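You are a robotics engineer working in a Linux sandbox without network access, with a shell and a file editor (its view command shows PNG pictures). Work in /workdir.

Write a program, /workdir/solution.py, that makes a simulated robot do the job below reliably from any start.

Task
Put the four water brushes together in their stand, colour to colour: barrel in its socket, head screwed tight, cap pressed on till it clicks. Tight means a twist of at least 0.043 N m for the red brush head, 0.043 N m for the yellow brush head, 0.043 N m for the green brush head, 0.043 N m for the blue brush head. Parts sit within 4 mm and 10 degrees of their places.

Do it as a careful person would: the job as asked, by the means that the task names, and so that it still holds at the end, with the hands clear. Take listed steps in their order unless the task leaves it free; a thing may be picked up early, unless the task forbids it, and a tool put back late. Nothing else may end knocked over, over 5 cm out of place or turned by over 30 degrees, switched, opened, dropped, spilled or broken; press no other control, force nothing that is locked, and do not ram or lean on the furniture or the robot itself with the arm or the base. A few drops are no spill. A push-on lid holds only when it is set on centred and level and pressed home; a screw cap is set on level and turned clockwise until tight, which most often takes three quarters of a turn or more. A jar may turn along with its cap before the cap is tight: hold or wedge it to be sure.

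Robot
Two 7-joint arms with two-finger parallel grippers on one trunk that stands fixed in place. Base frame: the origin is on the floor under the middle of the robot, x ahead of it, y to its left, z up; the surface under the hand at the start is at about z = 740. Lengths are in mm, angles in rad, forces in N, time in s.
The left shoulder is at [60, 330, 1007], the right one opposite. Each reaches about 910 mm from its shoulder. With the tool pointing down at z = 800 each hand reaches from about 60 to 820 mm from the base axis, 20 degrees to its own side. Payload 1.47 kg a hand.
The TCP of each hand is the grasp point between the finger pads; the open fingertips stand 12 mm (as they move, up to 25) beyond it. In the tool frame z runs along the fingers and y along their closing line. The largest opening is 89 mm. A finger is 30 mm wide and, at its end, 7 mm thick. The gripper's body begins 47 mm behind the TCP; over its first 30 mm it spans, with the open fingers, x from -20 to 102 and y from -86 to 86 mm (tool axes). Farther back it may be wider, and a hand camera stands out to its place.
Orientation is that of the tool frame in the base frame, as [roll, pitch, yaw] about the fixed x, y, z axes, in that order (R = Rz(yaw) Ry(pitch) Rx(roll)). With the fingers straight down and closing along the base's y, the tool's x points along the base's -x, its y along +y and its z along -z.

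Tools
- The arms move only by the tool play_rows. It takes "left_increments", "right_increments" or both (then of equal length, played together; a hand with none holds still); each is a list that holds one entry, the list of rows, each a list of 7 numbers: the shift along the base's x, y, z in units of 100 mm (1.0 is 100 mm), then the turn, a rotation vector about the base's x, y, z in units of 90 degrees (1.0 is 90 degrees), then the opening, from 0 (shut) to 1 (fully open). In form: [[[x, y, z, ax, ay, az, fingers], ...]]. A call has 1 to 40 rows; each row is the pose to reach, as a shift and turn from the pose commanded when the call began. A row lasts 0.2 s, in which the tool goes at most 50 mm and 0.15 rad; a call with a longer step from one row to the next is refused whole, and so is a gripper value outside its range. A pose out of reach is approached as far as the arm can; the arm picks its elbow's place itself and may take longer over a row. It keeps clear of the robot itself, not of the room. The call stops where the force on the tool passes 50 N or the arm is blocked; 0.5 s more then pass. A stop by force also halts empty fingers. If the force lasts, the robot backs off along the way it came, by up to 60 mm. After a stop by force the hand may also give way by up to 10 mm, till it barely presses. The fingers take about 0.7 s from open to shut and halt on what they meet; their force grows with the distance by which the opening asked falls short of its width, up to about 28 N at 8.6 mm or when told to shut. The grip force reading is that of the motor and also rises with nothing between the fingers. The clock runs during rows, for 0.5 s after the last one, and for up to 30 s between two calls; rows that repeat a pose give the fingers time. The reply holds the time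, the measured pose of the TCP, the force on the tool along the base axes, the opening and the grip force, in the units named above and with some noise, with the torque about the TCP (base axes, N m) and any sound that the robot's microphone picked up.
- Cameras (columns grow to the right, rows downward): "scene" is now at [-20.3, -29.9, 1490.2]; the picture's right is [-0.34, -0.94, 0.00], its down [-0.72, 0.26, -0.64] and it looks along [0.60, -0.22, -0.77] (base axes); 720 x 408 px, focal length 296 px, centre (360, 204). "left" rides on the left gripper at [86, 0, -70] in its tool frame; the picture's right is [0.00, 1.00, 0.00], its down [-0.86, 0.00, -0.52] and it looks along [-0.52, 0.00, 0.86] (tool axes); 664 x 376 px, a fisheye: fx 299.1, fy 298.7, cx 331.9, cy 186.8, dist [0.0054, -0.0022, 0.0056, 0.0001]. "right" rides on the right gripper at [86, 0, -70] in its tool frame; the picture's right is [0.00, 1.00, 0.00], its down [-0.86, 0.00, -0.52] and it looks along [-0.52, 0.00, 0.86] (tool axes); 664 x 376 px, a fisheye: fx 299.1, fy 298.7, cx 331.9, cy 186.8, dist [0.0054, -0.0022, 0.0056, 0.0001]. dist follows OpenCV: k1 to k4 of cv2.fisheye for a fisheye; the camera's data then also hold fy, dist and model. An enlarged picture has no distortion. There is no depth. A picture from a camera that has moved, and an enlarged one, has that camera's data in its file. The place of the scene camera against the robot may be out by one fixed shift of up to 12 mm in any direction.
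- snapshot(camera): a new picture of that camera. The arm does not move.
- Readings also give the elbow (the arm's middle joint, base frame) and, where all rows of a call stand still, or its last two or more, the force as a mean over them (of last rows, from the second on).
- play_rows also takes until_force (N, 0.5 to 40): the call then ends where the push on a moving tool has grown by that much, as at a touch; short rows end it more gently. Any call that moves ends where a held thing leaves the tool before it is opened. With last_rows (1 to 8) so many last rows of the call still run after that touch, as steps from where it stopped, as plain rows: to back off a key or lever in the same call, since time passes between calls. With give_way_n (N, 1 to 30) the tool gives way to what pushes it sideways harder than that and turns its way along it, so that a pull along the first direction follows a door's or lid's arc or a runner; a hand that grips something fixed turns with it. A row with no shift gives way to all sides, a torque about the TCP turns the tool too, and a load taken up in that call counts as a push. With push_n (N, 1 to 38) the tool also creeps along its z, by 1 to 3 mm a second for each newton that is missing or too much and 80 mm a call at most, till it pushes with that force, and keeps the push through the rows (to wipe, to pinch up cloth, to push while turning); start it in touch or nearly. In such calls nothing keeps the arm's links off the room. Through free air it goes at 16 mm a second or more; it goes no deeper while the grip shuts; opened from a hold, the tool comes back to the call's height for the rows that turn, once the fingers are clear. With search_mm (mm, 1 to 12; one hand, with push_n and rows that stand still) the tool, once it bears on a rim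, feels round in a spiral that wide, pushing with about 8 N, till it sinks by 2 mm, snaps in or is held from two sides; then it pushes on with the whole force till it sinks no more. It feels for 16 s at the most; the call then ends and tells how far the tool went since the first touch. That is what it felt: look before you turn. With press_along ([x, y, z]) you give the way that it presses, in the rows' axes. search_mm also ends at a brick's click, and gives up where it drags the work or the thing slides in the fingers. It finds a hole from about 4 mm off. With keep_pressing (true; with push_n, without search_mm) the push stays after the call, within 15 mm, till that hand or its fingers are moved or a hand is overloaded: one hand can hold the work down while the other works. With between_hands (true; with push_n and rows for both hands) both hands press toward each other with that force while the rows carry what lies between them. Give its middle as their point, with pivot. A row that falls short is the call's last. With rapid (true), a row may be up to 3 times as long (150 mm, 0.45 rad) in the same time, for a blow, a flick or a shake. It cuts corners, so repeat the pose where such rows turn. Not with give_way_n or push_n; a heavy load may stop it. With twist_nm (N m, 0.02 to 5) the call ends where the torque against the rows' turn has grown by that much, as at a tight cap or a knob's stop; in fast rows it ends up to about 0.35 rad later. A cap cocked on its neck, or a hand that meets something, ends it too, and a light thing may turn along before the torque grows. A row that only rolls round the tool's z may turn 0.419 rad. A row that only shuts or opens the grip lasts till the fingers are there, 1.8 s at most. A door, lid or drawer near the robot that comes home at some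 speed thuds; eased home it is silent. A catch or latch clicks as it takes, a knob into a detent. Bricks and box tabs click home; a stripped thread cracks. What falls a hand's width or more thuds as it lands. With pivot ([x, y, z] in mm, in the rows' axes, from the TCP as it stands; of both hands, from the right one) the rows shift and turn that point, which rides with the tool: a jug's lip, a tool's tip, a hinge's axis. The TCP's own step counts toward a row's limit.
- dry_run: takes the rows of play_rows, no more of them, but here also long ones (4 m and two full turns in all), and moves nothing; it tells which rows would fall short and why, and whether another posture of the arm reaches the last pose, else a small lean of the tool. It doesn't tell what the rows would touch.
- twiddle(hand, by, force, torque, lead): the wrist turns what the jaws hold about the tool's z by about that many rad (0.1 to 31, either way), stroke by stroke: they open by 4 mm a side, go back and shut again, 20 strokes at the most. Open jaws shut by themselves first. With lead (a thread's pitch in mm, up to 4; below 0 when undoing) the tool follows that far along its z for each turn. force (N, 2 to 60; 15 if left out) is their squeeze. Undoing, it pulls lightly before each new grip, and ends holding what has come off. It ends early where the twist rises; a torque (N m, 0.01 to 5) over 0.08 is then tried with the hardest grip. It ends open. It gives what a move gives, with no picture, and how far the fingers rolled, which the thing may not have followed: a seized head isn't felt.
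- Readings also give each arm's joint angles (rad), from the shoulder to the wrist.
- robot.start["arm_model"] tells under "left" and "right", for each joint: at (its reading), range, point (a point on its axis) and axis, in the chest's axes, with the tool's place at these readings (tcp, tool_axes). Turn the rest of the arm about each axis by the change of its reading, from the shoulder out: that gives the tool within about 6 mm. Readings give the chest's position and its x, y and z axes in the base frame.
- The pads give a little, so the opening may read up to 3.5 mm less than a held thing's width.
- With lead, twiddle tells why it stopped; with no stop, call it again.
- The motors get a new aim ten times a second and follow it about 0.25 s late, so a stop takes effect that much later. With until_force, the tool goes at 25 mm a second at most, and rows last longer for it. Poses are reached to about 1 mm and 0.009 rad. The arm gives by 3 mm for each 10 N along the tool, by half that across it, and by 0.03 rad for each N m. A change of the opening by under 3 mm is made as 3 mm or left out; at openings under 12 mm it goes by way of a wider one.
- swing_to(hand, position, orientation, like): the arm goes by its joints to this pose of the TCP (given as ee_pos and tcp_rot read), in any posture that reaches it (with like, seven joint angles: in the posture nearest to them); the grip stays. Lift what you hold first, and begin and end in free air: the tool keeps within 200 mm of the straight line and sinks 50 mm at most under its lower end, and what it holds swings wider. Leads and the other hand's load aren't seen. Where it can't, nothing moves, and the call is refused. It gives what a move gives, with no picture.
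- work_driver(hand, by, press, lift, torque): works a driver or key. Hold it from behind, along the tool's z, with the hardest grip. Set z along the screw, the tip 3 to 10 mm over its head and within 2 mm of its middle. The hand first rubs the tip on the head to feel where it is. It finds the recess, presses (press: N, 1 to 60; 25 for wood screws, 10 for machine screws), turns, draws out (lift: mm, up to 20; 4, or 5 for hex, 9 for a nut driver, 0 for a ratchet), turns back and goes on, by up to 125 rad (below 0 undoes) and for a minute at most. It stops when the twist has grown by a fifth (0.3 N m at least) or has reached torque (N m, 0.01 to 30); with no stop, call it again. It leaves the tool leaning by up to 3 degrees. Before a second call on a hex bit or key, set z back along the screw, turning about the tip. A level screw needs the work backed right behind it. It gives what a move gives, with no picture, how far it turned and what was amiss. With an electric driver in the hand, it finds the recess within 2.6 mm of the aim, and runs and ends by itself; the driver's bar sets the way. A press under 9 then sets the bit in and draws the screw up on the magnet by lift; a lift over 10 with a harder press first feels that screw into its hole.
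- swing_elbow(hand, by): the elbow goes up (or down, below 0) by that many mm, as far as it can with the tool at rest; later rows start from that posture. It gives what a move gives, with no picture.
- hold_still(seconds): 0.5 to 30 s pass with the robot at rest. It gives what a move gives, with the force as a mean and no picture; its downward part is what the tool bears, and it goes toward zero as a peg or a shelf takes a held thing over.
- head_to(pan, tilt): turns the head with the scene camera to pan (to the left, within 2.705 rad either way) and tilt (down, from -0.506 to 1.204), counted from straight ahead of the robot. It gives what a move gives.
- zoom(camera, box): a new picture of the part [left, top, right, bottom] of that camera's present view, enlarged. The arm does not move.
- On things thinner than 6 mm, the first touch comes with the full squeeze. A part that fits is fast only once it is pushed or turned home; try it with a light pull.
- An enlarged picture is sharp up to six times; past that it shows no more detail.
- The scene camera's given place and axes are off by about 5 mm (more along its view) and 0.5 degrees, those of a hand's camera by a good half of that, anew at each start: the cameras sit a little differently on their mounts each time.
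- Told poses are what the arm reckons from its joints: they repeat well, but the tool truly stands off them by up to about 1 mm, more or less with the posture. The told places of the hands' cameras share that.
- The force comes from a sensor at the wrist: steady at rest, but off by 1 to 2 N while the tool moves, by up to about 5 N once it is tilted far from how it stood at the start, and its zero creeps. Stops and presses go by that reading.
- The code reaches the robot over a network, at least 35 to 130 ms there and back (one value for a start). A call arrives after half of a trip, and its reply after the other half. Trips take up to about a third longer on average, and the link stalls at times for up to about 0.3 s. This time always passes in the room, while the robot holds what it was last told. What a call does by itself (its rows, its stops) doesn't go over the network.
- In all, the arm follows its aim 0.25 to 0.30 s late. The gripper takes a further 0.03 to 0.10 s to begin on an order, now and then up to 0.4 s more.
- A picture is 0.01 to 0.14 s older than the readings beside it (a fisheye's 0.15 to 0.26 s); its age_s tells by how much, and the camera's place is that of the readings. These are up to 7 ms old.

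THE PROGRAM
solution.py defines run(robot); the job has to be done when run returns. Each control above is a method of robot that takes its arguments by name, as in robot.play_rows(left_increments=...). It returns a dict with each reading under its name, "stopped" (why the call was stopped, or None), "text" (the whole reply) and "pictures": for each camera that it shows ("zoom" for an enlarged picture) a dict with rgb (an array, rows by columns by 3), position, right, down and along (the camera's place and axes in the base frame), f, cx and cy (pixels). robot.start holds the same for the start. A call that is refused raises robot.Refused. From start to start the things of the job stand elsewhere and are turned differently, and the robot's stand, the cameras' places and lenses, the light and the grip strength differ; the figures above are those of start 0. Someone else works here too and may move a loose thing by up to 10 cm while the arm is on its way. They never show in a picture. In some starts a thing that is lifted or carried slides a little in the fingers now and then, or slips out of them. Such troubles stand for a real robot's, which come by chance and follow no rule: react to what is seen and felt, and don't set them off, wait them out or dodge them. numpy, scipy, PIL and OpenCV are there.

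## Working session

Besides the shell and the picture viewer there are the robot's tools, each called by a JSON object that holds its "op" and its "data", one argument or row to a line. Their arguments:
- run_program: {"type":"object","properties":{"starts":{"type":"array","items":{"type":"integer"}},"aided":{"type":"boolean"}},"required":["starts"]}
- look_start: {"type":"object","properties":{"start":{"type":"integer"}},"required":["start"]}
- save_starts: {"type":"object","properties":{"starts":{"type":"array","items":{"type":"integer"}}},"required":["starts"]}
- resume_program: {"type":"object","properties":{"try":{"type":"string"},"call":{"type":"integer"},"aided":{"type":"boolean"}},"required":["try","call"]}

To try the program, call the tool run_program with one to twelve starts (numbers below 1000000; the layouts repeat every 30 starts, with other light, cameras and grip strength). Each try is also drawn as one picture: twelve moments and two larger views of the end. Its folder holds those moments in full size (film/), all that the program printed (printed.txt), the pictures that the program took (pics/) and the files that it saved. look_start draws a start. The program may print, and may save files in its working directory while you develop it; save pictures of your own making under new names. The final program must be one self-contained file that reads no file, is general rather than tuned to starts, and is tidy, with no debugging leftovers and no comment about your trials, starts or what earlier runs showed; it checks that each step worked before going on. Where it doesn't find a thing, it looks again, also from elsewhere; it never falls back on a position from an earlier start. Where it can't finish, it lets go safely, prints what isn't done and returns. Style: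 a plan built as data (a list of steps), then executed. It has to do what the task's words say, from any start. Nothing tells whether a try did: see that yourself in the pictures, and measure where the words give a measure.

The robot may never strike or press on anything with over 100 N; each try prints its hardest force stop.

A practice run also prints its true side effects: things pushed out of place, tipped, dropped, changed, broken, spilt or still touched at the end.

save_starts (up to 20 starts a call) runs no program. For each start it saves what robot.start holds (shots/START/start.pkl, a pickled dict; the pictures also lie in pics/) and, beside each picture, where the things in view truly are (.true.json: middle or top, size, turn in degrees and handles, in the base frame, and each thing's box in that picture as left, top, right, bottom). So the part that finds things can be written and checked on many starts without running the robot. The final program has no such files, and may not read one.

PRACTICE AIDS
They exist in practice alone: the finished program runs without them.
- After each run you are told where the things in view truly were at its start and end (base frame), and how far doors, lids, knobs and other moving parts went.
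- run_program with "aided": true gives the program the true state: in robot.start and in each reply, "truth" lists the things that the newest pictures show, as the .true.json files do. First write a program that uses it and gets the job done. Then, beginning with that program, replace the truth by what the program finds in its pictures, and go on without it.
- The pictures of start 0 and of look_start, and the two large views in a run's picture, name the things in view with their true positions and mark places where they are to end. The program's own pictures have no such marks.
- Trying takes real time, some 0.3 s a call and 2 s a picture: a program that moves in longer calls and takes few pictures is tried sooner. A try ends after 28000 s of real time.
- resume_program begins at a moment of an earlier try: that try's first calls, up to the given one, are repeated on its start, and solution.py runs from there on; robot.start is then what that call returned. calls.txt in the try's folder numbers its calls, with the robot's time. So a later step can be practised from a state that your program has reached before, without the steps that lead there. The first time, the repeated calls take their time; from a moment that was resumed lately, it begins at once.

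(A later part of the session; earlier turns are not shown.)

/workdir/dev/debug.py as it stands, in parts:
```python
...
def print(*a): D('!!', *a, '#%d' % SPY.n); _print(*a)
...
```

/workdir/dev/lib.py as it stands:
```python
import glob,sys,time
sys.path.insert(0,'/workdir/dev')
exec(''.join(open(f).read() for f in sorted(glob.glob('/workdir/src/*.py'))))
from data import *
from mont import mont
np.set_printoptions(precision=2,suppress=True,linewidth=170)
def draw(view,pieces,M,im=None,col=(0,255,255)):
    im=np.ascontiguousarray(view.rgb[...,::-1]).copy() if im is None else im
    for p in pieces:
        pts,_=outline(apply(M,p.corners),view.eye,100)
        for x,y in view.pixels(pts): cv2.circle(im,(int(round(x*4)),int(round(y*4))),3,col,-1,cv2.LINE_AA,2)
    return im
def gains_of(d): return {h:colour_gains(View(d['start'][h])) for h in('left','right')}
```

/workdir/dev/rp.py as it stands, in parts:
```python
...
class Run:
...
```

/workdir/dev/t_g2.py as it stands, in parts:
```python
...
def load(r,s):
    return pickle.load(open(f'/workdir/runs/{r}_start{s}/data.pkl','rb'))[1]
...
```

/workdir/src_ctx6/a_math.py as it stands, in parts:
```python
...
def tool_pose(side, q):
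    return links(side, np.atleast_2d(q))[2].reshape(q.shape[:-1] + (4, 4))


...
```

```bash
cd /workdir; cat src/f_plan.py
```

```text
# ------------------------------------------------------------------ planning

Hold = namedtuple("Hold", "cost risk way tool grip across margin")  # holds with like tool axes have the same `way`
Pick = namedtuple("Pick", "cost arm hold looks above for_mounting")
Mounting = namedtuple("Mounting", "cost angle entry looks above tool away back side")
PAD_CORNER = 3.4  # radius
MARGINS = {4.5: 0, 2: 1.5, 0.7: 4}  # room on each side of a part in the open fingers, and its cost


def opening_for(hold):
    return hold.across + 3 + 2 * hold.margin


def pad_hold(width, lean, along, depth):
    """The tool's pose in a part's frame with a corner of the pads just past its axis; the stretch that they cover."""
    sine, cosine, past = np.sin(np.radians(lean)), np.cos(np.radians(lean)), depth - PAD_CORNER
    axes = frame(Y * cosine - UP * sine, -Y * sine - UP * cosine)
    tool = pose(along * UP + past * Y - axes @ [PAD_CORNER - 15, 0, fingertip(width) - PAD_CORNER], axes)
    low = along - min((PAD_CORNER + past * cosine) / (sine + 1e-6), PAD_CORNER + (30 - 2 * PAD_CORNER) * cosine)
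    return tool, low, along + (PAD_CORNER + past * sine) / cosine


def side_holds(part, place, for_mounting):
    """Ways to take a part by its sides.  Those for mounting leave its base free and in the camera's view."""
    round_part = part.kind != "barrel"
    rolls = range(-180, 180, 30) if abs(place[2, 2]) > 0.8 else [0, 14, -14] if round_part else [0]
    if for_mounting:
        ends, skews, leans, alongs = [np.eye(4)], [0], part.leans, part.handle
    else:
        ends, leans = [np.eye(4), pose(UP * part.length, about(1, np.pi))], (25, 0, 45)
        skews = [0, 25, -25, 45, -45] if round_part else [0, 12, -12]
        alongs = part.length * np.array([0.6, 0.8, 0.35, 1.0, 0.15]) + 2
    for (i, lean), (j, along), depth in itertools.product(enumerate(leans), enumerate(alongs), (6, 4.5, 3)):
        hold, *stretch = pad_hold(part.width, lean, along, depth)
        low, high = np.clip(stretch, 2, part.length - 2)
        if high - low < 6:
            continue
        for (k, end), roll, skew in itertools.product(enumerate(ends), rolls, skews):
            slant, middle = np.radians(skew), UP * (low + high) / 2
            tool = spun(place, np.radians(roll)) @ end @ pose(middle, about(1, slant)) @ pose(-middle) @ hold
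            across = part.width / np.cos(slant) + 26 * abs(np.tan(slant))
            cost, way = 0.3 * (i + j + k) + 4 * abs(tool[2, 1]), (lean, k, roll, skew, j * for_mounting)
            for margin, risk in MARGINS.items():
                risk += 0.3 * (6 - depth) ** 2 + abs(skew) / 9
                yield Hold(cost + risk, risk, way, tool, inv(end @ hold), across, margin)


def end_holds(part, place):
    """Ways to take a short part end to end, for when something stands along its side."""
    across = part.length + part.width / 2
    for lean, skew, along, depth in itertools.product((25, 45, 12), (90, -90), (1, -1.5, 4), (6, 4.5)):
        hold = pose(UP * part.length / 2, about(1, np.radians(skew))) @ pad_hold(part.length, lean, along, depth)[0]
        tool = place @ hold
        cost = 2.5 + 0.4 * (6 - depth) + 0.2 * abs(along - 1) + 4 * abs(tool[2, 1])
        for margin, risk in MARGINS.items():
            yield Hold(cost + risk, risk, (lean, skew), tool, inv(hold), across, margin)


def holds(part, place, for_mounting):
    found = list(side_holds(part, lying(place), for_mounting))
    if part.kind == "cap" and not for_mounting:
        found += end_holds(part, lying(place))
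    return [hold for hold in found if hold.tool[2, 2] < -0.4]


def aimed(tool, point):
    """The tool pitched about its TCP so that the camera looks at a point."""
    for _ in range(3):
        way = apply(inv(tool), point) - CAMERA[:3, 3]
        tool = tool @ pose(axes=about(1, np.arctan2(way[0], way[2]) - np.arctan2(*CAMERA[[0, 2], 2])))
    return tool


class Planner:
    """Chooses arms, holds and approaches that fit the bench."""

    def __init__(self, bench, arms):
        self.bench, self.arms = bench, arms
        self.random = np.random.default_rng(1)
        self.whim = 0.0  # spread of the chance costs that make a later attempt differ from a failed one

    def reach_cost(self, arm, poses, blocks):
        return arm.reach(poses, blocks + arm.other.as_blocks(REST))[1].min(initial=np.inf)

    def pick(self, part, for_mounting, place=None, extra=(), earlier=None):
        """The best way to take a part, or None; rather one like the `earlier` choice."""
        place = part.pose if place is None else place
        around = [*self.bench.blocks(part), *extra]
        middle = apply(place, UP * part.length / 2)
        near = [one for one in around if distance(middle, [one], 260) < 260]

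        def prior(hold):
            turning = 3 * norm(turn_between(earlier.hold.tool, hold.tool)) if earlier else 0
            return hold._replace(cost=hold.cost + turning + self.whim * self.random.random())

        best, tried = None, set()
        for hold in sorted(map(prior, holds(part, place, for_mounting)), key=lambda hold: hold.cost):
            if len(tried) > 40 or best and best.cost < hold.cost + 0.1 * len(tried):
                break
            if hold.way in tried or not self.hand_fits(hold, near + part.blocks(place), near):
                continue
            tried.add(hold.way)
            above = shifted(hold.tool, 70 * UP)
            views = list(self.looks(hold, middle, part.height, above, near + part.blocks(place)))
            for arm, (cost, looks) in itertools.product(self.arms, views):
                cost += hold.cost + self.reach_cost(arm, [*looks, above, hold.tool], around)
                cost += 2 * bool(earlier and earlier.arm is not arm)
                if for_mounting and cost < (best.cost if best else np.inf):
                    mounting = self.mounting(arm, part, hold.grip, enough=0.5)
                    cost += mounting.cost if mounting else np.inf
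                if cost < (best.cost if best else np.inf):
                    best = Pick(cost, arm, hold, looks, above, for_mounting)
        return best

    @staticmethod
    def hand_fits(hold, with_part, without_part):
        """Whether the open hand can come down to a hold and shut there, also if things are a little off."""
        hand = hand_balls(opening_for(hold))
        if room_along([hold.tool], hand, with_part) < 0.2:
            return False
        ring = [shifted(hold.tool, hold.margin * heading(angle)) for angle in np.arange(6) * np.pi / 3]
        shut = hand_balls(hold.across)
        return (room_along([*ring, hold.tool, shifted(hold.tool, 70 * UP)], hand, with_part) > 0.2
                and room_along([hold.tool], shut, without_part) > 0.2)

    @staticmethod
    def looks(hold, middle, size, above, blocks):
        """Pairs of poses from which to see a part, with their costs: best with the hand turned as it is to take it."""
        lean, hand = np.arctan2(hold.tool[2, 0], -hold.tool[2, 2]), hand_balls(opening_for(hold))
        for pitch in (0, 0.25 - lean) if lean > 0.35 else (0,):
            over = pose(middle, hold.tool[:3, :3] @ about(1, pitch))
            slant = np.clip(lean + pitch, 0.25, 0.6 - size / 400)  # any more, and the fingers hide its near end
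            for away, sides in itertools.product((200, 255), ((40, -40), (70, 5), (-70, -5))):
                pair = [over @ pose([away * np.sin(slant), side, -away * np.cos(slant)] - CAMERA[:3, 3]) for side in sides]
                if room_along(pair, hand, blocks) > 10 and room_along([pair[1], above], hand, blocks) > 1:
                    yield abs(pitch), pair
                    break

    def way_to_seat(self, part, grip, angle, spare):
        """The poses that bring a held part onto its seat, turned by an angle; None if the hand has no room to spare."""
        bench, under = self.bench, self.bench.under(part)
        seat, blocks = spun(bench.seat(part), angle), bench.blocks(part)
        back, side, mouth = -seat[:3, 1], seat[:3, 0], apply(seat, UP * (part.mouth - part.seat))
        tool = shifted(seat, UP * (part.rest - part.seat)) @ inv(grip)
        above, away = shifted(tool, UP * (part.mouth - part.rest + 8)), shifted(tool, 38 * back + 8 * UP)
        sighting = shifted(above, 30 * back + 4 * UP if under else 60 * back + 35 * UP)
        looks = [shifted(sighting, 26 * side), shifted(sighting, -26 * side)]
        entry = aimed(shifted(above, 60 * back + 85 * UP), mouth - 25 * UP * bool(under))
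        shut, opened = hand_balls(part.width), hand_balls(part.width + 9)
        if (room_along([above, tool], shut, blocks) < spare - 2 or room_along([tool, away, entry], opened, blocks) < spare - 2
                or room_along([entry, *looks, above], np.concatenate([shut, part.balls(grip)]), blocks) < spare):
            return None
        cost = max(0, 1 - room_along([entry, *looks, above, tool], opened[opened[:, 3] > 10], blocks) / 20) * 3
        if under:
            mate = mouth + np.array([across * side - down * UP for across in (-12, 0, 12) for down in (5, 20, 40)])
            screens = bench.part_blocks(*bench.brush(part))
            cost += 4 * sum(hidden(mate, (view @ CAMERA)[:3, 3], screens).mean() for view in (*looks, above))
        return Mounting(cost, angle, entry, looks, above, tool, away, back, side)

    def mounting(self, arm, part, grip, enough=0.0):
        """The best way for an arm to bring a held part onto its seat, or None."""
        seat, blocks = self.bench.seat(part), self.bench.blocks(part)
        angles = np.radians(np.arange(0, 360, 15 if self.bench.under(part) else 180))
        outward, best = unit(seat[:3, 3] - SHOULDER[arm.side]), None
        for angle in sorted(angles, key=lambda angle: -spun(seat, angle)[:3, 1] @ outward):
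            way = self.way_to_seat(part, grip, angle, 2.5)
            if way:
                cost = way.cost + self.whim * self.random.random()
                cost += self.reach_cost(arm, [way.entry, *way.looks, way.above, way.tool, way.away], blocks)
                if cost < (best.cost if best else np.inf):
                    best = way._replace(cost=cost)
            if best and best.cost <= enough:
                break
        return best

    def resting_places(self, arm, part):
        """Poses on bare table at which the arm can lay its load down, near ones first, with their costs."""
        bench, hand = self.bench, hand_balls(arm.width + 12)
        blocks = bench.blocks(part)
        spots = bench.bare[distance(bench.bare + 8 * UP, [one for one in blocks if one is not bench.table], 99) > 55]
        costs = norm(spots - [430, -60, TABLE]) + self.random.uniform(0, 100 * self.whim + 1e-3, len(spots))
        costs += 4 * (130 - distance(spots, bench.stand_blocks(), 130))
        while np.any(np.isfinite(costs)):
            spot, options = spots[np.argmin(costs)], []
            costs[norm(spots - spot) < 70] = np.inf
            for angle in np.radians(np.arange(0, 360, 45)):
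                place = lying(pose(spot + UP * part.width / 2, frame(heading(angle), UP))) @ pose(-UP * part.length / 2)
                place = bench.settled(part, place)
                path = [shifted(place @ inv(arm.first_grip), UP * height) for height in (80, 3)]
                if room_along(path, hand, blocks) > 0:
                    options.append((self.reach_cost(arm, path, blocks), place))
            options.sort(key=lambda option: option[0] + option[1][0, 2])  # best with its top toward the robot
            yield from (option for option in options[:2] if option[0] < 4)

    def resting_place(self, arm, part):
        """A place to lay the load down, if possible one from which it is easy to mount; None if there is none."""
        options = []
        for cost, place in itertools.islice(self.resting_places(arm, part), 8):
            pick = self.pick(part, True, place)
            options.append((cost + (pick.cost if pick else 20), place))
            if min(cost for cost, _ in options) < 2 + len(options) / 2:
                break
        return min(options, key=lambda option: option[0], default=(0, None))[1]

    def easiest(self, options, opening, without):
        """Of some paths of the tool with their costs, the one that an arm does best, and that arm; or None."""
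        blocks, hand = self.bench.blocks(*without), hand_balls(opening)
        choice = [(cost + self.reach_cost(arm, path, blocks) + (norm((arm.tool - path[0])[:2, 3]) > 200)
                   + 0.2 * norm(turn_between(arm.tool, path[0])) + self.whim * self.random.random(), arm, path)
                  for cost, path in options if room_along(path, hand, blocks) > 1 for arm in self.arms]
        cost, arm, path = min(choice, key=lambda option: option[0], default=(np.inf, None, None))
        return (arm, path) if np.isfinite(cost) else None

    def nudge(self, part):
        """An arm and its poses to roll a part away from what it lies against, under the shut fingertips; or None."""
        middle, balls = part.middle(), part.balls(part.pose)
        beside = [one for one in self.bench.blocks(part) if one.pose[2, 3] + one.half[2] + one.radius > middle[2] - 3]

        def room(shift):
            return clearance(balls[:, :3] + shift, balls[:, 3], beside).min()

        rise = apply(part.pose, part.pieces[0].corners)[:, 2].max() - middle[2] + fingertip(0)
        lengthwise, options = np.arctan2(part.pose[1, 2], part.pose[0, 2]), []
        for angle in np.radians(np.arange(0, 360, 45)):
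            way = heading(lengthwise + angle)
            gain = min(room(10 * way), room(20 * way)) - room(0)
            if room(0) > 14 or gain < 4:
                continue
            for ahead, facing, lean in itertools.product((0, 4, 8), (1, -1), (0, 0.25, 0.45)):
                tilt = turn(np.cross(UP, way) * lean)
                low = pose(middle + tilt @ (rise * UP + ahead * way), tilt @ frame(-UP, facing * way))
                end = shifted(low, (26 - 2 * ahead) * unit(way + tilt @ way))
                options.append((abs(np.cos(angle)) - gain / 3 + ahead / 5 + 3 * lean, [shifted(low, 90 * UP), low, end]))
        return self.easiest(options, 0, [part])

    def overhead(self, point, opening, roll, without):
        """An arm and its poses, high and low, to work straight down on a point and roll there; or None."""
        options = []
        for angle in np.radians(np.arange(0, 360, 20)):
            low = pose(point, frame(-UP, heading(angle)))
            rolled = [spun(low, share * roll) for share in ((0.25, 0.5, 0.75, 1) if roll else ())]
            options.append((0, [pose([*point[:2], TABLE + 235], low[:3, :3]), low, *rolled]))
        return self.easiest(options, opening, without)
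```

```bash
cd /workdir; cat src/g_job.py
```

```text
# ------------------------------------------------------------------- the job

ROUNDS, ATTEMPTS, PATIENCE = 3, 3, 30  # through the plan, at a step, and setbacks in all
TIGHT = 0.09  # N m: twice what is asked, to be sure of it
STROKE = 2.8
# Where to try a part's mate, in steps back and aside; the distance from the camera is the least certain.
GROPING = [(0, 0), (-1, 0), (1, 0), (-2, 0), (2, 0), (0.5, 1), (-0.5, -1), (-0.5, 1), (0.5, -1), (-3, 0), (3, 0),
           (-1.7, 1), (-1.7, -1), (1.7, 1), (1.7, -1), (-4, 0), (4, 0)]


def needed(thing, lack):
    if thing is None:
        raise Trouble(lack)
    return thing


def awkward(part, pick):
    return pick.hold.risk + 2 * part.fumbles >= 4


class Job:
    """The actions that the plan is made of.  Each raises Trouble unless it is seen or felt to have worked."""

    def __init__(self, robot):
        pictures = robot.start["pictures"]
        gains = {side: colour_gains(View(pictures[side])) for side in SHOULDER}
        self.bench = Bench(side_wall(View(pictures["right"], gains["right"])))
        self.arms = left, right = [Arm(robot, side, self.bench, gains[side]) for side in ("left", "right")]
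        left.other, right.other = right, left
        self.planner = Planner(self.bench, self.arms)
        self.random = np.random.default_rng(2)
        self.surveys, self.mapped, self.setbacks = 0, False, Counter()

    def holder(self):
        return next((arm for arm in self.arms if arm.load), None)

    # Looking

    def survey(self):
        """Map the table from above; from other spots each time."""
        left, right = self.arms
        rows = self.bench.wall + np.array([150, 380, 600, 780])
        tours = [(arm, [(450, first), (690, first), (690, second), (450, second)])
                 for arm, first, second in ((left, rows[2], rows[3]), (right, rows[1], rows[0]))]
        views = []
        for arm, spots in tours[::-1] if right.load else tours:
            arm.other.park()
            if not arm.load:
                arm.set_opening(FULL_OPENING)
            for spot in spots:
                eye = [*(spot + self.random.uniform(-40, 30, 2) * bool(self.surveys)), TABLE + 350]
                blocks = arm.obstacles()
                tools = [pose(eye, frame(-UP, heading(roll))) @ inv(CAMERA) for roll in np.radians([-90, -60, -120])]
                reached = [arm.reach([tool], blocks) for tool in tools if room_along([tool], arm.balls(), blocks) > 12]
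                if any(len(goals) for goals, _ in reached):
                    arm.travel(*map(np.concatenate, zip(*reached)))
                    arm.calibrate()
                    views.append(arm.snapshot())
        self.surveys += 1
        if len(views) < 2:
            raise Trouble("the cameras cannot be brought over the table")
        self.bench.map(views, [arm.load for arm in self.arms])
        self.mapped = True

    def check_stand(self, views, doubt=0.7):
        bench = self.bench
        found = fit(bench.landmarks(), bench.stand, views, LEVEL, 6.0, doubt=doubt)
        if found.agreement < 0.35 or norm(found.pose[:3, 3] - bench.stand[:3, 3]) > 9:
            raise Trouble("the stand is not where it was")
        bench.move_stand(found.pose)

    def check_mounted(self, part, views, slack=(3, 3, 2, 0.02, 0.02, 0.02), doubt=0.25):
        """Measure a part in the stand."""
        bench, under = self.bench, self.bench.under(part)
        behind = [Piece(None, apply(inv(part.pose) @ under.pose, under.pieces[0].corners))] if under else []

        def measure(start):
            return fit(part.coloured + behind, start, views, slack, 4.0, bench.screens(*bench.brush(part)), doubt)

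        found = measure(part.pose)
        if found.agreement < 0.5:
            found = best_fit([found] + [measure(shifted(part.pose, 4.5 * way)) for way in (X, Y, -X, -Y)])
        part.missed = found.agreement < 0.35
        if part.missed:
            raise Trouble(f"the {part} is not to be seen in its place")
        part.pose = found.pose

    def check_loose(self, part, views):
        """Measure a loose part and its neighbours from close by."""
        bench, before = self.bench, part.middle()
        screens = bench.screens(part)
        found = part.fit(lying(part.pose), views, screens, 0.3)
        if found.agreement < 0.8:
            vote = Vote(views, [*(before[:2] - part.length / 2 - 22), TABLE + 2],
                        [*(before[:2] + part.length / 2 + 22), before[2] + 30], 2.5)
            found = best_fit([found, part.search(views, vote, screens) or found])
        if found.agreement < 0.5 or norm(apply(found.pose, UP * part.length / 2) - before) > 12:
            raise Trouble(f"the {part} is not where it was")
        part.pose = bench.settled(part, found.pose)
        for other in bench.loose():
            if other is not part and norm(other.middle() - before) < 70:
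                found = other.fit(lying(other.pose), views, bench.screens(other))
                if found.agreement > 0.6 and found.seen > 0.5:
                    other.pose = bench.settled(other, found.pose)

    @staticmethod
    def check_grip(arm, view):
        """Measure how the held part sits in the fingers.  A barrel that slides swings about its upper end."""
        part = arm.load
        slack = (0.3, 0.4, 5, 0.08 if part.kind == "barrel" else 0.015, 0.02, 0.01)
        found = fit(part.coloured, arm.tool @ arm.grip, [view], slack, 3 + part.length / 16, doubt=0.03, pivot=UP * part.length)
        if found.agreement < 0.2:
            raise Trouble(f"the {part} has shifted in the fingers")
        arm.grip = inv(arm.tool) @ found.pose

    # Handling

    def choose_pick(self, part, detour, earlier=None):
        """A pick for mounting, unless another one and the detour by the bare table cost less; or None."""
        direct = self.planner.pick(part, True, earlier=earlier) if detour else None
        if direct and direct.cost < detour:
            return direct
        plain = self.planner.pick(part, False, earlier=earlier)
        return direct if direct and not (plain and plain.cost + detour < direct.cost) else plain

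    def nudge(self, part):
        """Roll a part a little away from what it lies against; tells whether there was a way to do so."""
        for measured in False, True:
            found = self.planner.nudge(part)
            if not found:
                return False
            arm, (high, low, end) = found
            arm.other.park()
            arm.set_opening(0)
            arm.approach([high, low, end])
            if not measured:
                looks = [shifted(high, side * high[:3, 1]) for side in (-25, 25)]
                self.check_loose(part, arm.look(looks, part.middle(), part.length + 80))
        arm.move(shifted(low, 9 * UP), 0.6)
        if arm.feel_to(shifted(low, -6 * UP), 2.0, 1.0) or arm.tool[2, 3] > low[2, 3] + 4:
            raise Trouble(f"the fingertips did not come down on the {part}")
        way = (end - low)[:3, 3]
        arm.glide(shifted(arm.aim, way), 1.5, push_n=3)
        part.pose = self.bench.settled(part, shifted(part.pose, way * [0.5, 0.5, 0]))
        arm.aim = arm.tool
        arm.glide(shifted(arm.aim, 90 * UP), 6)
        return True

    def lay_aside(self, part):
        """Take away a loose part that lies close to this one; tells whether there was one that is easy to take."""
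        balls = part.balls(part.pose)
        gaps = {other: clearance(balls[:, :3], balls[:, 3], other.blocks(other.pose)).min() for other in self.bench.loose()}
        for other in sorted(gaps, key=gaps.get):
            pick = other is not part and gaps[other] < 22 and self.planner.pick(other, False)
            if pick and not awkward(other, pick):
                self.lay_down(self.take(other, helps=0).arm)
                return True
        return False

    def sight(self, part, detour, helps):
        """Choose a pick and measure the part from there, till the choice stays the same; free it first if need be."""
        earlier = None
        for turns_left in range(helps + 2, -1, -1):
            pick = self.choose_pick(part, detour, earlier)
            if helps and turns_left > 1 and (not pick or awkward(part, pick)) and (self.lay_aside(part) or self.nudge(part)):
                earlier, helps, part.fumbles = None, helps - 1, 0
                continue
            arm = needed(pick, f"there is no room to take the {part}").arm
            if earlier and (not turns_left or arm is earlier.arm and norm(turn_between(earlier.hold.tool, pick.hold.tool)) < 0.5):
                return pick
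            arm.other.park()
            arm.set_opening(opening_for(pick.hold))
            arm.approach([*pick.looks, pick.above, pick.hold.tool])
            self.check_loose(part, arm.look(pick.looks, part.middle(), part.height + 75))
            earlier = pick

    def take(self, part, detour=0.0, helps=3):
        """Look closely at a loose part and pick it up."""
        needed(part.pose, f"the {part} was not found")
        pick = self.sight(part, detour, helps)
        arm, hold = pick.arm, pick.hold
        arm.other.park()
        arm.set_opening(opening_for(hold))
        arm.approach([pick.above, hold.tool])
        arm.move(shifted(hold.tool, 28 * UP), 0.6)
        part.fumbles += 1
        if not arm.feel_to(hold.tool) and arm.tool[2, 3] > hold.tool[2, 3] + 1.5:
            raise Trouble(f"the fingers met something above the {part}")
        height = arm.tool[2, 3] - hold.tool[2, 3]
        arm.set_opening(0)
        if not part.width - 4.5 < arm.width < hold.across + 2.5:
            arm.set_opening(opening_for(hold))
            raise Trouble(f"the fingers missed the {part}")
        arm.grip = arm.first_grip = pose(-height * hold.tool[2, :3]) @ hold.grip
        arm.load, part.pose, part.fumbles = part, None, 0
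        arm.glide(shifted(arm.aim, 70 * UP), 8)
        return pick

    def lay_down(self, arm):
        part = arm.load
        place = needed(self.planner.resting_place(arm, part), "there is no bare table in reach")
        tool = place @ inv(arm.first_grip)
        arm.other.park()
        arm.approach([shifted(tool, 80 * UP), tool])
        if arm.feel_to(shifted(tool, 6 * UP)):
            arm.feel_to(shifted(tool, -0.5 * UP), 2.5, 1.0)
        elif arm.tool[2, 3] > tool[2, 3] + 30:
            raise Trouble("the table is not bare there")
        arm.load, part.pose = None, place
        arm.set_opening(arm.width + 12)
        arm.move(shifted(tool, 80 * UP))

    def empty_hands(self):
        if self.holder():
            self.lay_down(self.holder())

    def make_room(self):
        """Move the heads and caps that the brushes would shut in away from the stand."""
        bench = self.bench
        brushes = [one for part in bench.parts.values() for one in part.blocks(bench.seat(part))]
        self.empty_hands()
        for part in bench.loose():
            if distance(part.middle(), bench.stand_blocks(), 150) < 150 and not self.planner.pick(part, False, extra=brushes):
                self.lay_down(self.take(part).arm)

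    def mount(self, part):
        """Bring a part onto its seat, by way of the bare table if it can't be held right where it lies."""
        self.empty_hands()
        for detour in 3.5, 8, 99:
            pick = self.take(part, detour)
            way = pick.for_mounting and self.planner.mounting(pick.arm, part, pick.arm.grip)
            if way:
                return self.set_on(pick.arm, part, way)
            self.lay_down(pick.arm)
        raise Trouble(f"the {part} cannot be brought to the stand")

    def set_on(self, arm, part, way):
        """Sight the held part and its mate from both sides and from close by, join them, let go and look again."""
        bench, under = self.bench, self.bench.under(part)
        arm.other.park()
        arm.approach([way.entry, *way.looks, way.above, way.tool, way.away])
        self.check_stand([arm.snapshot()])
        mouth = apply(bench.seat(part), UP * (part.mouth - part.seat))
        size = part.length + 75
        views = arm.look(way.looks, mouth - 22 * UP * bool(under), size)
        self.check_grip(arm, arm.zoom(apply(arm.tool @ arm.grip, UP * part.length / 2), size, past_hand=False))
        for doubt in [0.25, 0.25], [0.3, 0.3, 0.03]:
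            if len(doubt) > len(views):
                arm.move(way.above)
                views.append(arm.zoom(mouth, size, past_hand=False))
                self.check_grip(arm, views[-1])
                views[-1].screens += part.blocks(arm.tool @ arm.grip)
            if under:
                self.check_mounted(under, views, doubt=doubt)
            else:
                self.check_stand(views, doubt)
            way = needed(self.planner.way_to_seat(part, arm.grip, way.angle, 0), f"the {part} sits badly in the fingers")
        clicks = arm.clicks
        self.insert(arm, part, way)
        arm.load, part.pose, part.mounted = None, shifted(bench.seat(part), UP * (part.rest - part.seat)), True
        arm.set_opening(part.width + 9)
        arm.move(way.away)
        view = arm.zoom(apply(part.pose, UP * (part.height - 30)), 90)
        arm.move(way.entry)
        part.clicked = arm.clicks > clicks
        self.check_mounted(part, [view], (1.5, 1.5, 3, 0.03, 0.03, 0.02))

    @staticmethod
    def insert(arm, part, way):
        """Lower a held part into or over its mate; where it meets the rim, lift it and try a little further on."""
        travel, base = part.mouth - part.rest, arm.grip[:3, 3]
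        step, pace = (1.5, 0.7) if travel < 5 else (3.0, 2.0)
        rim = shifted(way.tool, travel * UP)
        if travel < 5:  # too short a way in to be told from the pictures, so feel for the rim's height first
            beside = shifted(rim, 4.5 * way.side)
            arm.move(shifted(beside, 5 * UP), 0.8, base)
            if arm.feel_to(shifted(beside, -6 * UP), 3.0, pace):
                raise Trouble(f"there is nothing under the {part}")
            rim[2, 3] = arm.tool[2, 3]
            arm.move(shifted(beside, 5 * UP))
        for back, side in GROPING:
            high = shifted(rim, step * (back * way.back + side * way.side) + 2.2 * UP)
            low = shifted(high, -UP * (travel + (3.2 if travel < 5 else 1.8)))
            arm.move(high, 0.5, base)
            if not arm.feel_to(low, 3.0, pace) and 0.6 < rim[2, 3] - arm.tool[2, 3] < travel - 0.8:
                arm.feel_to(shifted(low, -4 * UP * (travel < 5)), 6.0, pace)
            if rim[2, 3] - arm.tool[2, 3] > part.mouth - part.caught:
                return
            arm.move(high)
        raise Trouble(f"the {part} would not go on")

    def hover(self, part, height, opening, roll=0.0):
        """Bring a hand over a mounted part and measure it from there; returns the arm and the tool's pose to work at."""
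        self.empty_hands()
        found = self.planner.overhead(np.array([*part.middle()[:2], TABLE + height]), opening + 4, roll, self.bench.brush(part))
        arm, path = needed(found, f"no hand reaches the {part} from above")
        arm.other.park()
        arm.set_opening(opening)
        arm.approach(path)
        self.check_stand([arm.snapshot()])
        self.check_mounted(part, [arm.zoom(part.middle(), 85)], (3, 3, 0.5, 0.02, 0.02, 0.01))
        return arm, pose([*part.middle()[:2], TABLE + height], path[1][:3, :3])

    def screw(self, head):
        """Turn a head from above, stroke by stroke, until the twist shows that it is tight."""
        arm, tool = self.hover(head, head.seat + 30, 30, STROKE)
        arm.move(shifted(tool, 50 * UP), 0.6)
        if not arm.feel_to(tool):
            raise Trouble(f"the fingers met something above the {head}")
        turned = 0.0
        while turned < 36 and not head.fast:
            arm.move(tool, 0.7)
            reply = arm.call("twiddle", hand=arm.side, by=STROKE, torque=TIGHT, lead=1.4)
            arm.aim, arm.opening = arm.tool, max(arm.width, head.width + 8)
            turned += reply["fingers rolled"]
            head.fast = "twist" in (reply["stopped"] or "")
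            if reply["stopped"] and not head.fast:
                break
        arm.move(shifted(arm.aim, 80 * UP))
        if not head.fast:
            raise Trouble(f"the {head} did not come tight")
        head.pose = shifted(head.pose, UP * (TABLE + head.seat - head.pose[2, 3]))

    def press(self, cap):
        """Push a cap home with the shut fingers until it clicks."""
        home = cap.seat + cap.height + fingertip(0)
        arm, tool = self.hover(cap, home, 0)
        arm.move(shifted(tool, 14 * UP), 1.0)
        for force in 13, 19, 26:
            clicks = arm.clicks
            arm.feel_to(shifted(tool, -0.8 * force * UP), force, 1.5)
            arm.move(shifted(tool, 8 * UP))
            cap.fast = cap.clicked or arm.clicks > clicks
            if cap.fast:
                break
        arm.move(shifted(tool, 50 * UP))
        if not cap.fast:
            raise Trouble(f"the {cap} did not click")
        cap.pose = shifted(cap.pose, UP * (TABLE + cap.seat - cap.pose[2, 3]))

    def draw_back(self):
        self.empty_hands()
        for arm in self.arms:
            arm.park()

    # Carrying on after trouble

    def back_off(self):
        """Lift any hand that is down among the things, and lay down what it holds if there is a place for it."""
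        for arm in self.arms:
            if arm.tool[2, 3] < TABLE + 200:
                arm.glide(shifted(arm.aim, UP * min(90, TABLE + 220 - arm.tool[2, 3])), 10)
        try:
            self.empty_hands()
        except Trouble as trouble:
            print(f"while laying down: {trouble}")

    def attempt(self, step):
        """Do a step if it is due, with a fresh look at the table after each setback."""
        for _ in range(ATTEMPTS):
            if step.part and sum(self.setbacks.values()) > PATIENCE:
                return
            self.planner.whim = 0.7 * self.setbacks[step.name]
            try:
                if not self.mapped:
                    self.back_off()
                    self.survey()
                if not step.part:
                    step.action(self)
                elif reached(step.needs) and not reached(step.gives):
                    step.action(self, step.part)
                return
            except Trouble as trouble:
                print(f"{step.name}: {trouble}")
                self.setbacks[step.name] += 1
                self.mapped = False


Step = namedtuple("Step", "name action part needs gives", defaults=[None] * 3)  # the last two are (part, state)


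def reached(goal):
    return goal is None or getattr(*goal)


def make_plan(parts):
    plan = [Step("make room round the stand", Job.make_room)]
    for colour in COLOURS:
        barrel = parts[colour, "barrel"]
        plan += [Step(f"stand the {barrel}", Job.mount, barrel, None, (barrel, "mounted"))]
    for colour in COLOURS:
        barrel, head = parts[colour, "barrel"], parts[colour, "head"]
        plan += [Step(f"set on the {head}", Job.mount, head, (barrel, "mounted"), (head, "mounted")),
                 Step(f"screw the {head} tight", Job.screw, head, (head, "mounted"), (head, "fast"))]
    for colour in COLOURS:
        head, cap = parts[colour, "head"], parts[colour, "cap"]
        plan += [Step(f"set on the {cap}", Job.mount, cap, (head, "fast"), (cap, "mounted")),
                 Step(f"press the {cap} home", Job.press, cap, (cap, "mounted"), (cap, "fast"))]
    return plan + [Step("draw the hands back", Job.draw_back)]


def run(robot):
    job = Job(robot)
    plan = make_plan(job.bench.parts)
    for _ in range(ROUNDS):
        for step in plan:
            job.attempt(step)
        left = [step.name for step in plan if not reached(step.gives)]
        if not left:
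            break
    print("Not done: " + "; ".join(left) if left else "All four brushes are assembled.")
```

```bash
cd /workdir; grep -n "stopped on its way" -B28 -A14 runs/038_start29/debug.txt | cut -c1-260; grep -n "^63[0-2]" runs/038_start29/calls.txt | cut -c1-400
```

```text
165-  pick blue head right (0, 0, -14, 0, 0) m0.7 cost 7.2  cpu 0.99
166-  ASIDE for blue head False
167-  NUDGE blue head False [0. 0. 0.] #552 err [-0.6 -0.4  0.6] tilt 102/103
168-  took True w 17.10 F [-0.9 -0.3  0.1] off [0.2 0.1 1. ]
169-  lay down blue head #560
170-  pick blue head left (45, 0, 0, 0, 0) m4.5 cost 0.5 M cpu 0.79
171-  loose blue head ag 0.84 rev 0.43 white 0.60 -0.40 moved [-1.1 -0.8  0.3] err [ 0.3 -0.1  0.4] tilt 93/93
172-  pick blue head left (45, 0, 0, 0, 0) m4.5 cost 0.7 M cpu 0.70
173-  took True w 16.80 F [ 1.1  0.9 -1.1] off [-0.2 -0.5 -0.2]
174-  stand ag 0.79 seen 0.63 moved [-0.   0.1  0.1] err [-0.2  0.1]
175-  grip ag 0.54 base moved [ 0.  -0.   0.8] turn [ 0. -0.  0.] err [0.4 0.3 0.6] tilt 0/0
176-  mounted blue barrel ag 0.67 seen 0.58 moved [-0.   0.7  0.7] z 747.14 err [ 0.   1.6 -0.4] tilt 0/0 
177-  grip ag 0.49 base moved [ 0.  -0.   0.2] turn [ 0. -0.  0.] err [-0.5 -0.2 -0. ] tilt 0/0
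178-  mounted blue barrel ag 0.76 seen 0.54 moved [0.5 0.4 0.1] z 747.22 err [ 0.5  2.  -0.3] tilt 0/0 
179-   feel stop [585.8  94.9 867.5] [0.9 0.2 0.1]
180-   feel stop [590.2  93.6 867.2] [ 0.4 -0.1  0.4]
181-   feel free [589.5  91.8 863.8] [-0.1  0.   1.8]
182-  insert left angle 60 cost 0.00 back/side/up [-1.7 -0.6  0.9] F [-0.1  0.   1.8] w 16.80
183-  mounted blue head ag 0.98 seen 0.86 moved [0.2 0.1 0.9] z 847.79 err [0.6 2.3 0.3] tilt 0/0 
184-screw the blue head tight #606 t 1173.40
185-  stand ag 0.72 seen 0.69 moved [-0.6 -0.9  0.1] err [-0.7 -0.7]
186-  mounted blue head ag 0.71 seen 0.58 moved [ 0.8  0.9 -0. ] z 847.77 err [-0.1  0.6  0.3] tilt 0/0 
187-   #627 twiddle the twist at the wrist rose to the torque asked for  
188-  twiddled left 18.90 maxF 1.29 z 873.30 room 1.28
189-set on the red cap #628 t 1282.80
190-  pick red cap right (25, -90) m4.5 cost 2.6  cpu 1.64
191-   #631 swing_to stopped (right hand): the arm was blocked (forearm on someth  
192-  took False w 63.30 F [-0.3  0.1  0.2] off [-549.9  -17.4  383.3]
193:!! set on the red cap: the right arm was stopped on its way #631
194- survey #631
195-  missing [] [(array([ 0.4, -4.4,  4.2]), True), (array([-0.1,  3.8, -7.4]), True)]
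196-  pick red cap right (25, -90) m4.5 cost 2.9  cpu 1.25
197-  loose red cap ag 0.98 rev 0.85 white 0.00 0.00 moved [ 1.2  0.4 -0.2] err [0.4 0.9 1. ] tilt 92/90
198-  pick red cap right (25, -90) m4.5 cost 3.0  cpu 0.99
199-  took True w 44.00 F [-1.1 -0.5 -0.6] off [ 0.7 -0.1  0.2]
200-  lay down red cap #667
201-  pick red cap left (35, 0, 0, 0, 0) m4.5 cost 1.3 M cpu 1.90
202-  loose red cap ag 0.98 rev 0.82 white 0.00 0.00 moved [-0.4 -0.6  0. ] err [-0.5 -0.6  0.5] tilt 90/90
203-  pick red cap left (35, 0, 0, 0, 0) m4.5 cost 1.3 M cpu 1.16
204-  took True w 14.80 F [ 1.3  0.4 -0.8] off [-0.1  0.3 -0.2]
205-  stand ag 0.81 seen 0.66 moved [-0.5  2.2  0.3] err [-0.6  2.4]
206-  grip ag 0.62 base moved [-0.1 -0.   0.7] turn [-0.   0.1 -0. ] err [-0.1  0.3  0.8] tilt 0/0
207-  mounted red head ag 0.79 seen 0.60 moved [ 2.1 -1.9 -0.5] z 843.50 err [1.4 0.5 0. ] tilt 0/0 
630:630 1288.1 s play_rows
631:631 1289.7 s swing_to
632:632 1291.0 s swing_to
```

```bash
cd /workdir; cat dev/debug.py; cat dev/t_mc.py; cat dev/rp.py
```

```text
# ---- development aids
import pickle, time, traceback
np.set_printoptions(precision=1, suppress=True, linewidth=200)
_run = run
SWINGS = []; CHECKS = []; PICK = None
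def D(*a): open('debug.txt', 'a').write(' '.join(f'{x:.2f}' if isinstance(x, float) else str(x) for x in a) + '\n')
class Spy:
    def __init__(s, robot): s.r = robot; s.Refused = robot.Refused; s.start = robot.start; s.n = 0; s.truth = {}; s.t = 0; s.pics = 0
    def __getattr__(s, n):
        def f(**k):
            s.n += 1
            try: r = getattr(s.r, n)(**k)
            except s.Refused as e:
                s.n -= 1; D('   REFUSED', n, str(e)[:150])
                if n == 'swing_to': SWINGS.append((k['hand'], 0, [a.q for a in JOB.arms], np.array(k['like']) * SIGNS[k['hand']], None, any(a.load for a in JOB.arms)))
                raise
            if n == 'swing_to': SWINGS.append((k['hand'], 1, [a.q for a in JOB.arms], np.array(k['like']) * SIGNS[k['hand']], np.array(r[k['hand'] + '_joint angles']) * SIGNS[k['hand']], any(a.load for a in JOB.arms)))
            s.t = r.get('time', s.t); s.pics += n in ('zoom', 'snapshot')
            for t in r.get('truth', []): s.truth[t['name']] = t
            if (r.get('stopped') and 'force on the tool changed' not in r['stopped']) or r.get('heard') or 'out of reach' in r.get('text', ''):
                D('   #%d' % s.n, n, str(r.get('stopped'))[:60], r.get('heard', ''), 'OUT OF REACH' * ('out of reach' in r['text']))
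            if 'search_mm' in k: D('   search:', [l for l in r['text'].split('\n') if not l.startswith(('left', 'right', 'chest', 'head', 'time'))])
            return r
        return f
def err(part, M):
    t = SPY.truth.get(f'{part.colour} brush {part.kind}')
    return '' if t is None else f"err {apply(M, UP * part.height / 2) - t['centre']} tilt {np.degrees(np.arccos(M[2, 2])):.0f}/{t['tilt']}"
_fit = fit; LAST = []; NFIT = [0]
def fit(*a, **k):
    f = _fit(*a, **k); NFIT[0] += 1; LAST.append((f, a)); del LAST[:-40]; return f
def picture(tag, f, pieces, views):
    ims = []
    for v in views:
        im = np.ascontiguousarray(v.rgb[..., ::-1]).copy()
        for p in [p for p in pieces if p.look]:
            for x, y in v.pixels(outline(apply(f, p.corners), v.eye, 70)[0]): cv2.circle(im, (int(x * 4), int(y * 4)), 5, (0, 255, 255), -1, cv2.LINE_AA, 2)
        ims.append(cv2.resize(im, (int(im.shape[1] * 400 / im.shape[0]), 400), interpolation=cv2.INTER_AREA))
    cv2.imwrite(f'd{SPY.n:04d}_{tag}.jpg', np.hstack(ims))
def wrap(cls, name, before=None, after=None):
    raw = cls.__dict__[name]; static = isinstance(raw, staticmethod); f = raw.__func__ if static else raw
    def g(*a, **k):
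        b = a if static else a[1:]
        memo = before(*b, **k) if before else None
        r = None
        try:
            r = f(*a, **k); return r
        finally:
            if after: after(memo, r, *b, **k)
    setattr(cls, name, staticmethod(g) if static else g)
def a_stand(m, r, views, *x):
    f, a = LAST[-1]; t = SPY.truth.get('brush stand')
    D('  stand ag', float(f.agreement), 'seen', float(f.seen), 'moved', (f.pose - a[1])[:3, 3], 'err', t and f.pose[:2, 3] - t['centre'][:2])
    if f.agreement < 0.6: picture('stand', f.pose, a[0], views)
def keep(tag, part, a):
    CHECKS.append(dict(tag=tag, n=SPY.n, part=(part.colour, part.kind), args=[[tuple(p) for p in a[0]], a[1], [dict(v.__dict__, rgb=cv2.imencode('.jpg', v.rgb, [1, 97])[1], screens=[tuple(b) for b in v.screens]) for v in a[2]], a[3], a[4], [tuple(b) for b in a[5]] if len(a) > 5 else []], truth=SPY.truth.get(f'{part.colour} brush {part.kind}')))
def a_mounted(m, r, part, views, *x, **k):
    keep('mounted', part, LAST[-1][1])
    f, a = next((x for x in LAST[::-1] if x[0].pose is part.pose), LAST[-1]); D('  mounted', part, 'ag', float(f.agreement), 'seen', float(f.seen), 'moved', (f.pose - a[1])[:3, 3], 'z', float(f.pose[2, 3]), err(part, f.pose), 'RETRY' * (NFIT[0] - m > 1))
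    picture('mounted', f.pose, a[0], views)
def a_loose(m, r, part, views):
    f = _fit(part.pieces, part.pose, views, (.01,) * 6, 1, JOB.bench.screens(part))
    g = _fit(part.pieces, part.reversed(part.pose), views, (6, 6, 6, 0.3, 0.3, 0.01), 5.0, JOB.bench.screens(part), 0.3)
    D('  loose', part, 'ag', float(f.agreement), 'rev', float(g.agreement), 'white', *(float(part.whiteness(x.pose, views, JOB.bench.screens(part))) for x in (f, g)), 'moved', part.middle() - m, err(part, part.pose)); picture('loose', part.pose, part.pieces, views)
def a_grip(m, r, arm, view):
    keep('grip', arm.load, LAST[-1][1])
    f, a = LAST[-1]; M = arm.tool @ arm.grip; d = inv(a[1]) @ M
    D('  grip ag', float(f.agreement), 'base moved', d[:3, 3], 'turn', np.degrees(turn_between(np.eye(4), d)), err(arm.load, M)); picture('grip', M, a[0], a[2])
def a_pick(m, p, part, *x):
    D('  pick', part, p and f'{p.arm.side} {p.hold.way} m{p.hold.margin} cost {p.cost:.1f} {"M" * p.for_mounting}', 'cpu', time.process_time() - m)
    global PICK; PICK = p
    if not p or p.cost > 4: dump_bench(f'b{SPY.n:04d}')
def plain(x):
    if isinstance(x, Block): return ('B', *x)
    if isinstance(x, list): return [plain(i) for i in x]
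    return x
def dump_bench(name):
    b = JOB.bench
    pickle.dump(({k: plain(v) for k, v in b.__dict__.items() if k != 'parts'}, {k: (p.pose, p.mounted) for k, p in b.parts.items()}, SPY.truth), open(name + '.pkl', 'wb'))
def a_take(m, r, part, *x, **k):
    if PICK: D('  took', bool(r), 'w', PICK.arm.width, 'F', PICK.arm.force, 'off', (PICK.arm.tool - PICK.hold.tool)[:3, 3] - 70 * UP * bool(r))
wrap(Job, 'take', None, a_take); wrap(Job, 'lay_aside', None, lambda m, r, p: D('  ASIDE for', p, r))
wrap(Job, 'nudge', lambda p: p.middle(), lambda m, r, p: D('  NUDGE', p, r, p.middle() - m, '#%d' % SPY.n, err(p, p.pose)))
wrap(Job, 'check_stand', None, a_stand); wrap(Job, 'check_mounted', lambda *a, **k: NFIT[0], a_mounted); wrap(Job, 'check_loose', lambda p, v: p.middle(), a_loose)
wrap(Job, 'check_grip', None, a_grip); wrap(Job, 'choose_pick', lambda *a: time.process_time(), a_pick)
wrap(Job, 'insert', None, lambda m, r, arm, part, way: D('  insert', arm.side, 'angle %.0f' % np.degrees(way.angle), 'cost', float(way.cost), 'back/side/up', np.array([way.back, way.side, UP]) @ (arm.tool[:3, 3] - way.tool[:3, 3]), 'F', arm.force, 'w', arm.width))
wrap(Job, 'lay_down', lambda arm: D('  lay down', arm.load, '#%d' % SPY.n))
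wrap(Job, 'survey', lambda: D(' survey #%d' % SPY.n), lambda m, r: D('  missing', [str(p) for p in JOB.bench.parts.values() if p.pose is None], [(a.offset, bool(a.calibrated)) for a in JOB.arms]))
wrap(Job, 'attempt', lambda step: (not step.part or (reached(step.needs) and not reached(step.gives))) and D(step.name, '#%d' % SPY.n, 't', float(SPY.t)))
_call = Arm.call; TW = [0, 0]
def call(arm, control, **k):
    r = _call(arm, control, **k)
    if control == 'twiddle':
        TW[0] += r['fingers rolled']; TW[1] = max(TW[1], norm(arm.force))
        if r['stopped']: D('  twiddled', arm.side, float(TW[0]), 'maxF', float(TW[1]), 'z', arm.tool[2, 3], 'room', float(joint_room(arm.q))); TW[:] = 0, 0
    return r
Arm.call = call
_feel = Arm.feel_to
def feel(arm, target, force=4.0, step=4.0):
    r = _feel(arm, target, force, step)
    if step < 1 or force == 2: D('   feel', 'free' if r else 'stop', arm.tool[:3, 3], arm.force)
    return r
Arm.feel_to = feel
_init = Job.__init__
def init(self, robot):
    global JOB; JOB = self; _init(self, robot)
Job.__init__ = init
_print = print
def print(*a): D('!!', *a, '#%d' % SPY.n); _print(*a)
def run(robot):
    global SPY; SPY = Spy(robot); t0 = time.time()
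    try: _run(SPY)
    except Exception: D(traceback.format_exc()); raise
    finally: pickle.dump((SWINGS, CHECKS), open('data.pkl', 'wb')); D('end calls', SPY.n, 'pics', SPY.pics, 'wall', time.time() - t0, 'cpu', time.process_time())
from t_plan import *
def sim(s):
    b,A,P=setup(s); J=Job.__new__(Job); J.planner=P; rng=np.random.default_rng(s); out=[]
    for p in b.parts.values():
        if p.pose is None: continue
        home=p.middle()
        for _ in range(30):
            at=home+heading(rng.uniform(0,6.3))*rng.uniform(40,100); at[2]=TABLE+min(p.width/2,8)
            M=b.settled(p,lying(pose(at,frame(heading(rng.uniform(0,6.3)),UP)))@pose(-UP*p.length/2)); B=p.balls(M)
            if at[0]>330 and clearance(B[:,:3],B[:,3],[o for o in b.blocks(p) if o is not b.table]).min()>8: break
        else: M=None
        if M is not None:
            p.pose=M; k=P.pick(p,False)
            out.append(None if k and k.hold.risk<4 else f'{p} at {at[:2].round()} {k and desc(k)} nudge {bool(P.nudge(p))}')
            if out[-1]: pickle.dump(pack(b),open(f'mc_{s}_{p.colour}_{p.kind}.pkl','wb'))
        p.pose=b.seat(p); p.mounted=True
    print(s,len(out),[o for o in out if o],flush=True)
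if __name__=='__main__':
    for a in sys.argv[1:]: sim(int(a))
"""pictures of a run by call number"""
from lib import *
import json,pickle,re,os
def pic(f):
    j=json.load(open(f[:-4]+'.json')); p={k:(np.array(v) if isinstance(v,list) else v) for k,v in j.items()}; p['rgb']=cv2.imread(f)[...,::-1].copy(); return p
class Run:
    def __init__(s,r,st):
        s.d=d=f'/workdir/runs/{r}_start{st}'
        calls=[l.split() for l in open(d+'/calls.txt') if l[0].isdigit()]
        ns=[int(c[0]) for c in calls if c[3] in('zoom','snapshot')]
        fs=sorted([f for f in glob.glob(d+'/pics/*.png') if not os.path.basename(f).startswith('000')],key=lambda f:int(os.path.basename(f).split('_')[0]))
        s.files=dict(zip(ns,fs)); s.n=(len(ns),len(fs))
        s.gains={h:colour_gains(View(pic(f'{d}/pics/000_{h}.png'))) for h in('left','right')}
        s.log=open(d+'/debug.txt').read().split('\n')
        l=[l for l in s.log if 'missing' in l][-1]; o=re.findall(r'array\(\[(.*?)\]\)',l); s.off={h:np.array([float(x) for x in a.split(',')]) for h,a in zip(('left','right'),o)}
    def view(s,n,side=None):
        f=s.files[n]; side=side or f[:-4].split('_')[-1]; p=pic(f)
        if 'zoom' in f: return View(p,s.gains[side],s.off[side])
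        a=Arm.__new__(Arm); a.width,a.load,a.gains,a.offset=88.8,None,s.gains[side],s.off[side]; a.tool=pose(p['position'],frame(p['along'],p['right']))@inv(CAMERA)
        return a.view(p,True)
    def bench(s,name):
        d,parts,T=pickle.load(open(f'{s.d}/{name}.pkl','rb')); b=Bench(d['wall'])
        def un(x):
            if isinstance(x,tuple) and isinstance(x[0],str): return Block(*x[1:])
            return [un(i) for i in x] if isinstance(x,list) else x
        for k,v in d.items(): setattr(b,k,un(v))
        for k,(p,m) in parts.items(): b.parts[k].pose,b.parts[k].mounted=p,m
        return b,T
    def arms(s,b):
        class R: Refused=Exception
        r=R(); r.start=pickle.load(open('/workdir/shots/0/start.pkl','rb'))
        A=[Arm(r,h,b,1) for h in('left','right')]; A[0].other,A[1].other=A[1],A[0]
        for a in A: a.q=REST.copy(); a.tool=tool_pose(a.side,a.q)
        return A,Planner(b,A)
def dots(im,v,pts,col):
    for x,y in v.pixels(pts): cv2.circle(im,(int(round(x*4)),int(round(y*4))),4,col,-1,cv2.LINE_AA,2)
```

```bash
cd /workdir; ls runs/038_start29 | head -80 | tr '\n' ' '; cat runs/038_start29/printed.txt | head; cat > dev/t_sw.py <<'E'
from rp import *
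R=Run('038',29)
SW,CH=pickle.load(open(R.d+'/data.pkl','rb'))
np.set_printoptions(precision=2,suppress=True,linewidth=200)
for i,(h,ok,qs,like,got,ld) in enumerate(SW):
    if not ok or np.abs(got-like).max()>0.15:
        print(i,h,ok,'from',qs[h=='right'],'like',like,'got',got,'other',qs[h!='right'],ld)
        print('   tcp',tool_pose(h,qs[h=='right'])[:3,3],tool_pose(h,like)[:3,3], None if got is None else tool_pose(h,got)[:3,3])
E
cd dev; python3 t_sw.py
```

```text
b0542.pkl b0552.pkl calls.txt d0033_loose.jpg d0052_loose.jpg d0069_grip.jpg d0071_grip.jpg d0079_mounted.jpg d0087_loose.jpg d0106_loose.jpg d0120_grip.jpg d0122_grip.jpg d0130_mounted.jpg d0137_loose.jpg d0155_grip.jpg d0157_grip.jpg d0165_mounted.jpg d0173_loose.jpg d0192_grip.jpg d0194_grip.jpg d0203_mounted.jpg d0210_loose.jpg d0225_grip.jpg d0225_mounted.jpg d0227_grip.jpg d0227_mounted.jpg d0273_mounted.jpg d0277_stand.jpg d0278_mounted.jpg d0308_loose.jpg d0327_loose.jpg d0342_grip.jpg d0342_mounted.jpg d0344_grip.jpg d0344_mounted.jpg d0377_mounted.jpg d0384_mounted.jpg d0410_loose.jpg d0432_loose.jpg d0470_loose.jpg d0489_loose.jpg d0504_grip.jpg d0504_mounted.jpg d0506_grip.jpg d0506_mounted.jpg d0517_mounted.jpg d0523_mounted.jpg d0552_loose.jpg d0574_loose.jpg d0588_grip.jpg d0588_mounted.jpg d0590_grip.jpg d0590_mounted.jpg d0606_mounted.jpg d0610_mounted.jpg d0659_loose.jpg d0682_loose.jpg d0698_grip.jpg d0698_mounted.jpg d0700_grip.jpg d0700_mounted.jpg d0706_mounted.jpg d0712_mounted.jpg d0723_loose.jpg d0743_loose.jpg d0760_grip.jpg d0760_mounted.jpg d0762_grip.jpg d0762_mounted.jpg d0770_mounted.jpg d0774_mounted.jpg d0787_loose.jpg d0807_loose.jpg d0823_grip.jpg d0823_mounted.jpg d0825_grip.jpg d0825_mounted.jpg d0831_mounted.jpg d0835_mounted.jpg d0848_loose.jpg set on the green head: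 the green head slipped out of the fingers
set on the red cap: the right arm was stopped on its way
All four brushes are assembled.
43 right 0 from [-1.43 -0.64  1.54  1.71  0.36  2.02  0.87] like [-0.56  0.44  1.56  1.62 -0.22  1.58 -0.77] got None other [-0.26 -0.86  0.25  2.31  0.01  1.5   1.49] True
   tcp [ 373.1  -165.65 1032.86] [ 390.87    5.79 1080.42] None
45 right 0 from [-0.98 -0.1   1.54  1.66  0.07  1.8   0.05] like [-0.56  0.44  1.56  1.62 -0.22  1.58 -0.77] got None other [-0.26 -0.86  0.25  2.31  0.01  1.5   1.49] True
   tcp [ 382.26 -100.37 1087.1 ] [ 390.87    5.79 1080.42] None
76 left 1 from [-1.16  0.27  0.11  2.27  1.47  0.73 -2.32] like [-1.26  0.29  0.34  2.12  0.99  0.8  -0.87] got [-1.15  0.26  0.22  2.17  1.05  0.71 -1.26] other [-0.23 -0.85  0.24  2.3  -0.01  1.5  -1.49] True
   tcp [407.17 -60.65 840.01] [465.49 -20.55 872.7 ] [449.35 -33.98 861.89]
114 right 1 from [-0.26 -0.85  0.26  2.3   0.01  1.5  -0.01] like [-0.19 -1.39  0.43  2.31  0.08  1.8  -0.21] got [ 0.26 -1.09  0.34  2.31 -0.15  1.76  0.22] other [-0.24 -0.85  0.24  2.3  -0.    1.5   0.  ] False
   tcp [ 329.78 -329.87 1124.06] [ 188.36 -250.83 1157.32] [ 219.2  -253.07 1151.29]
```

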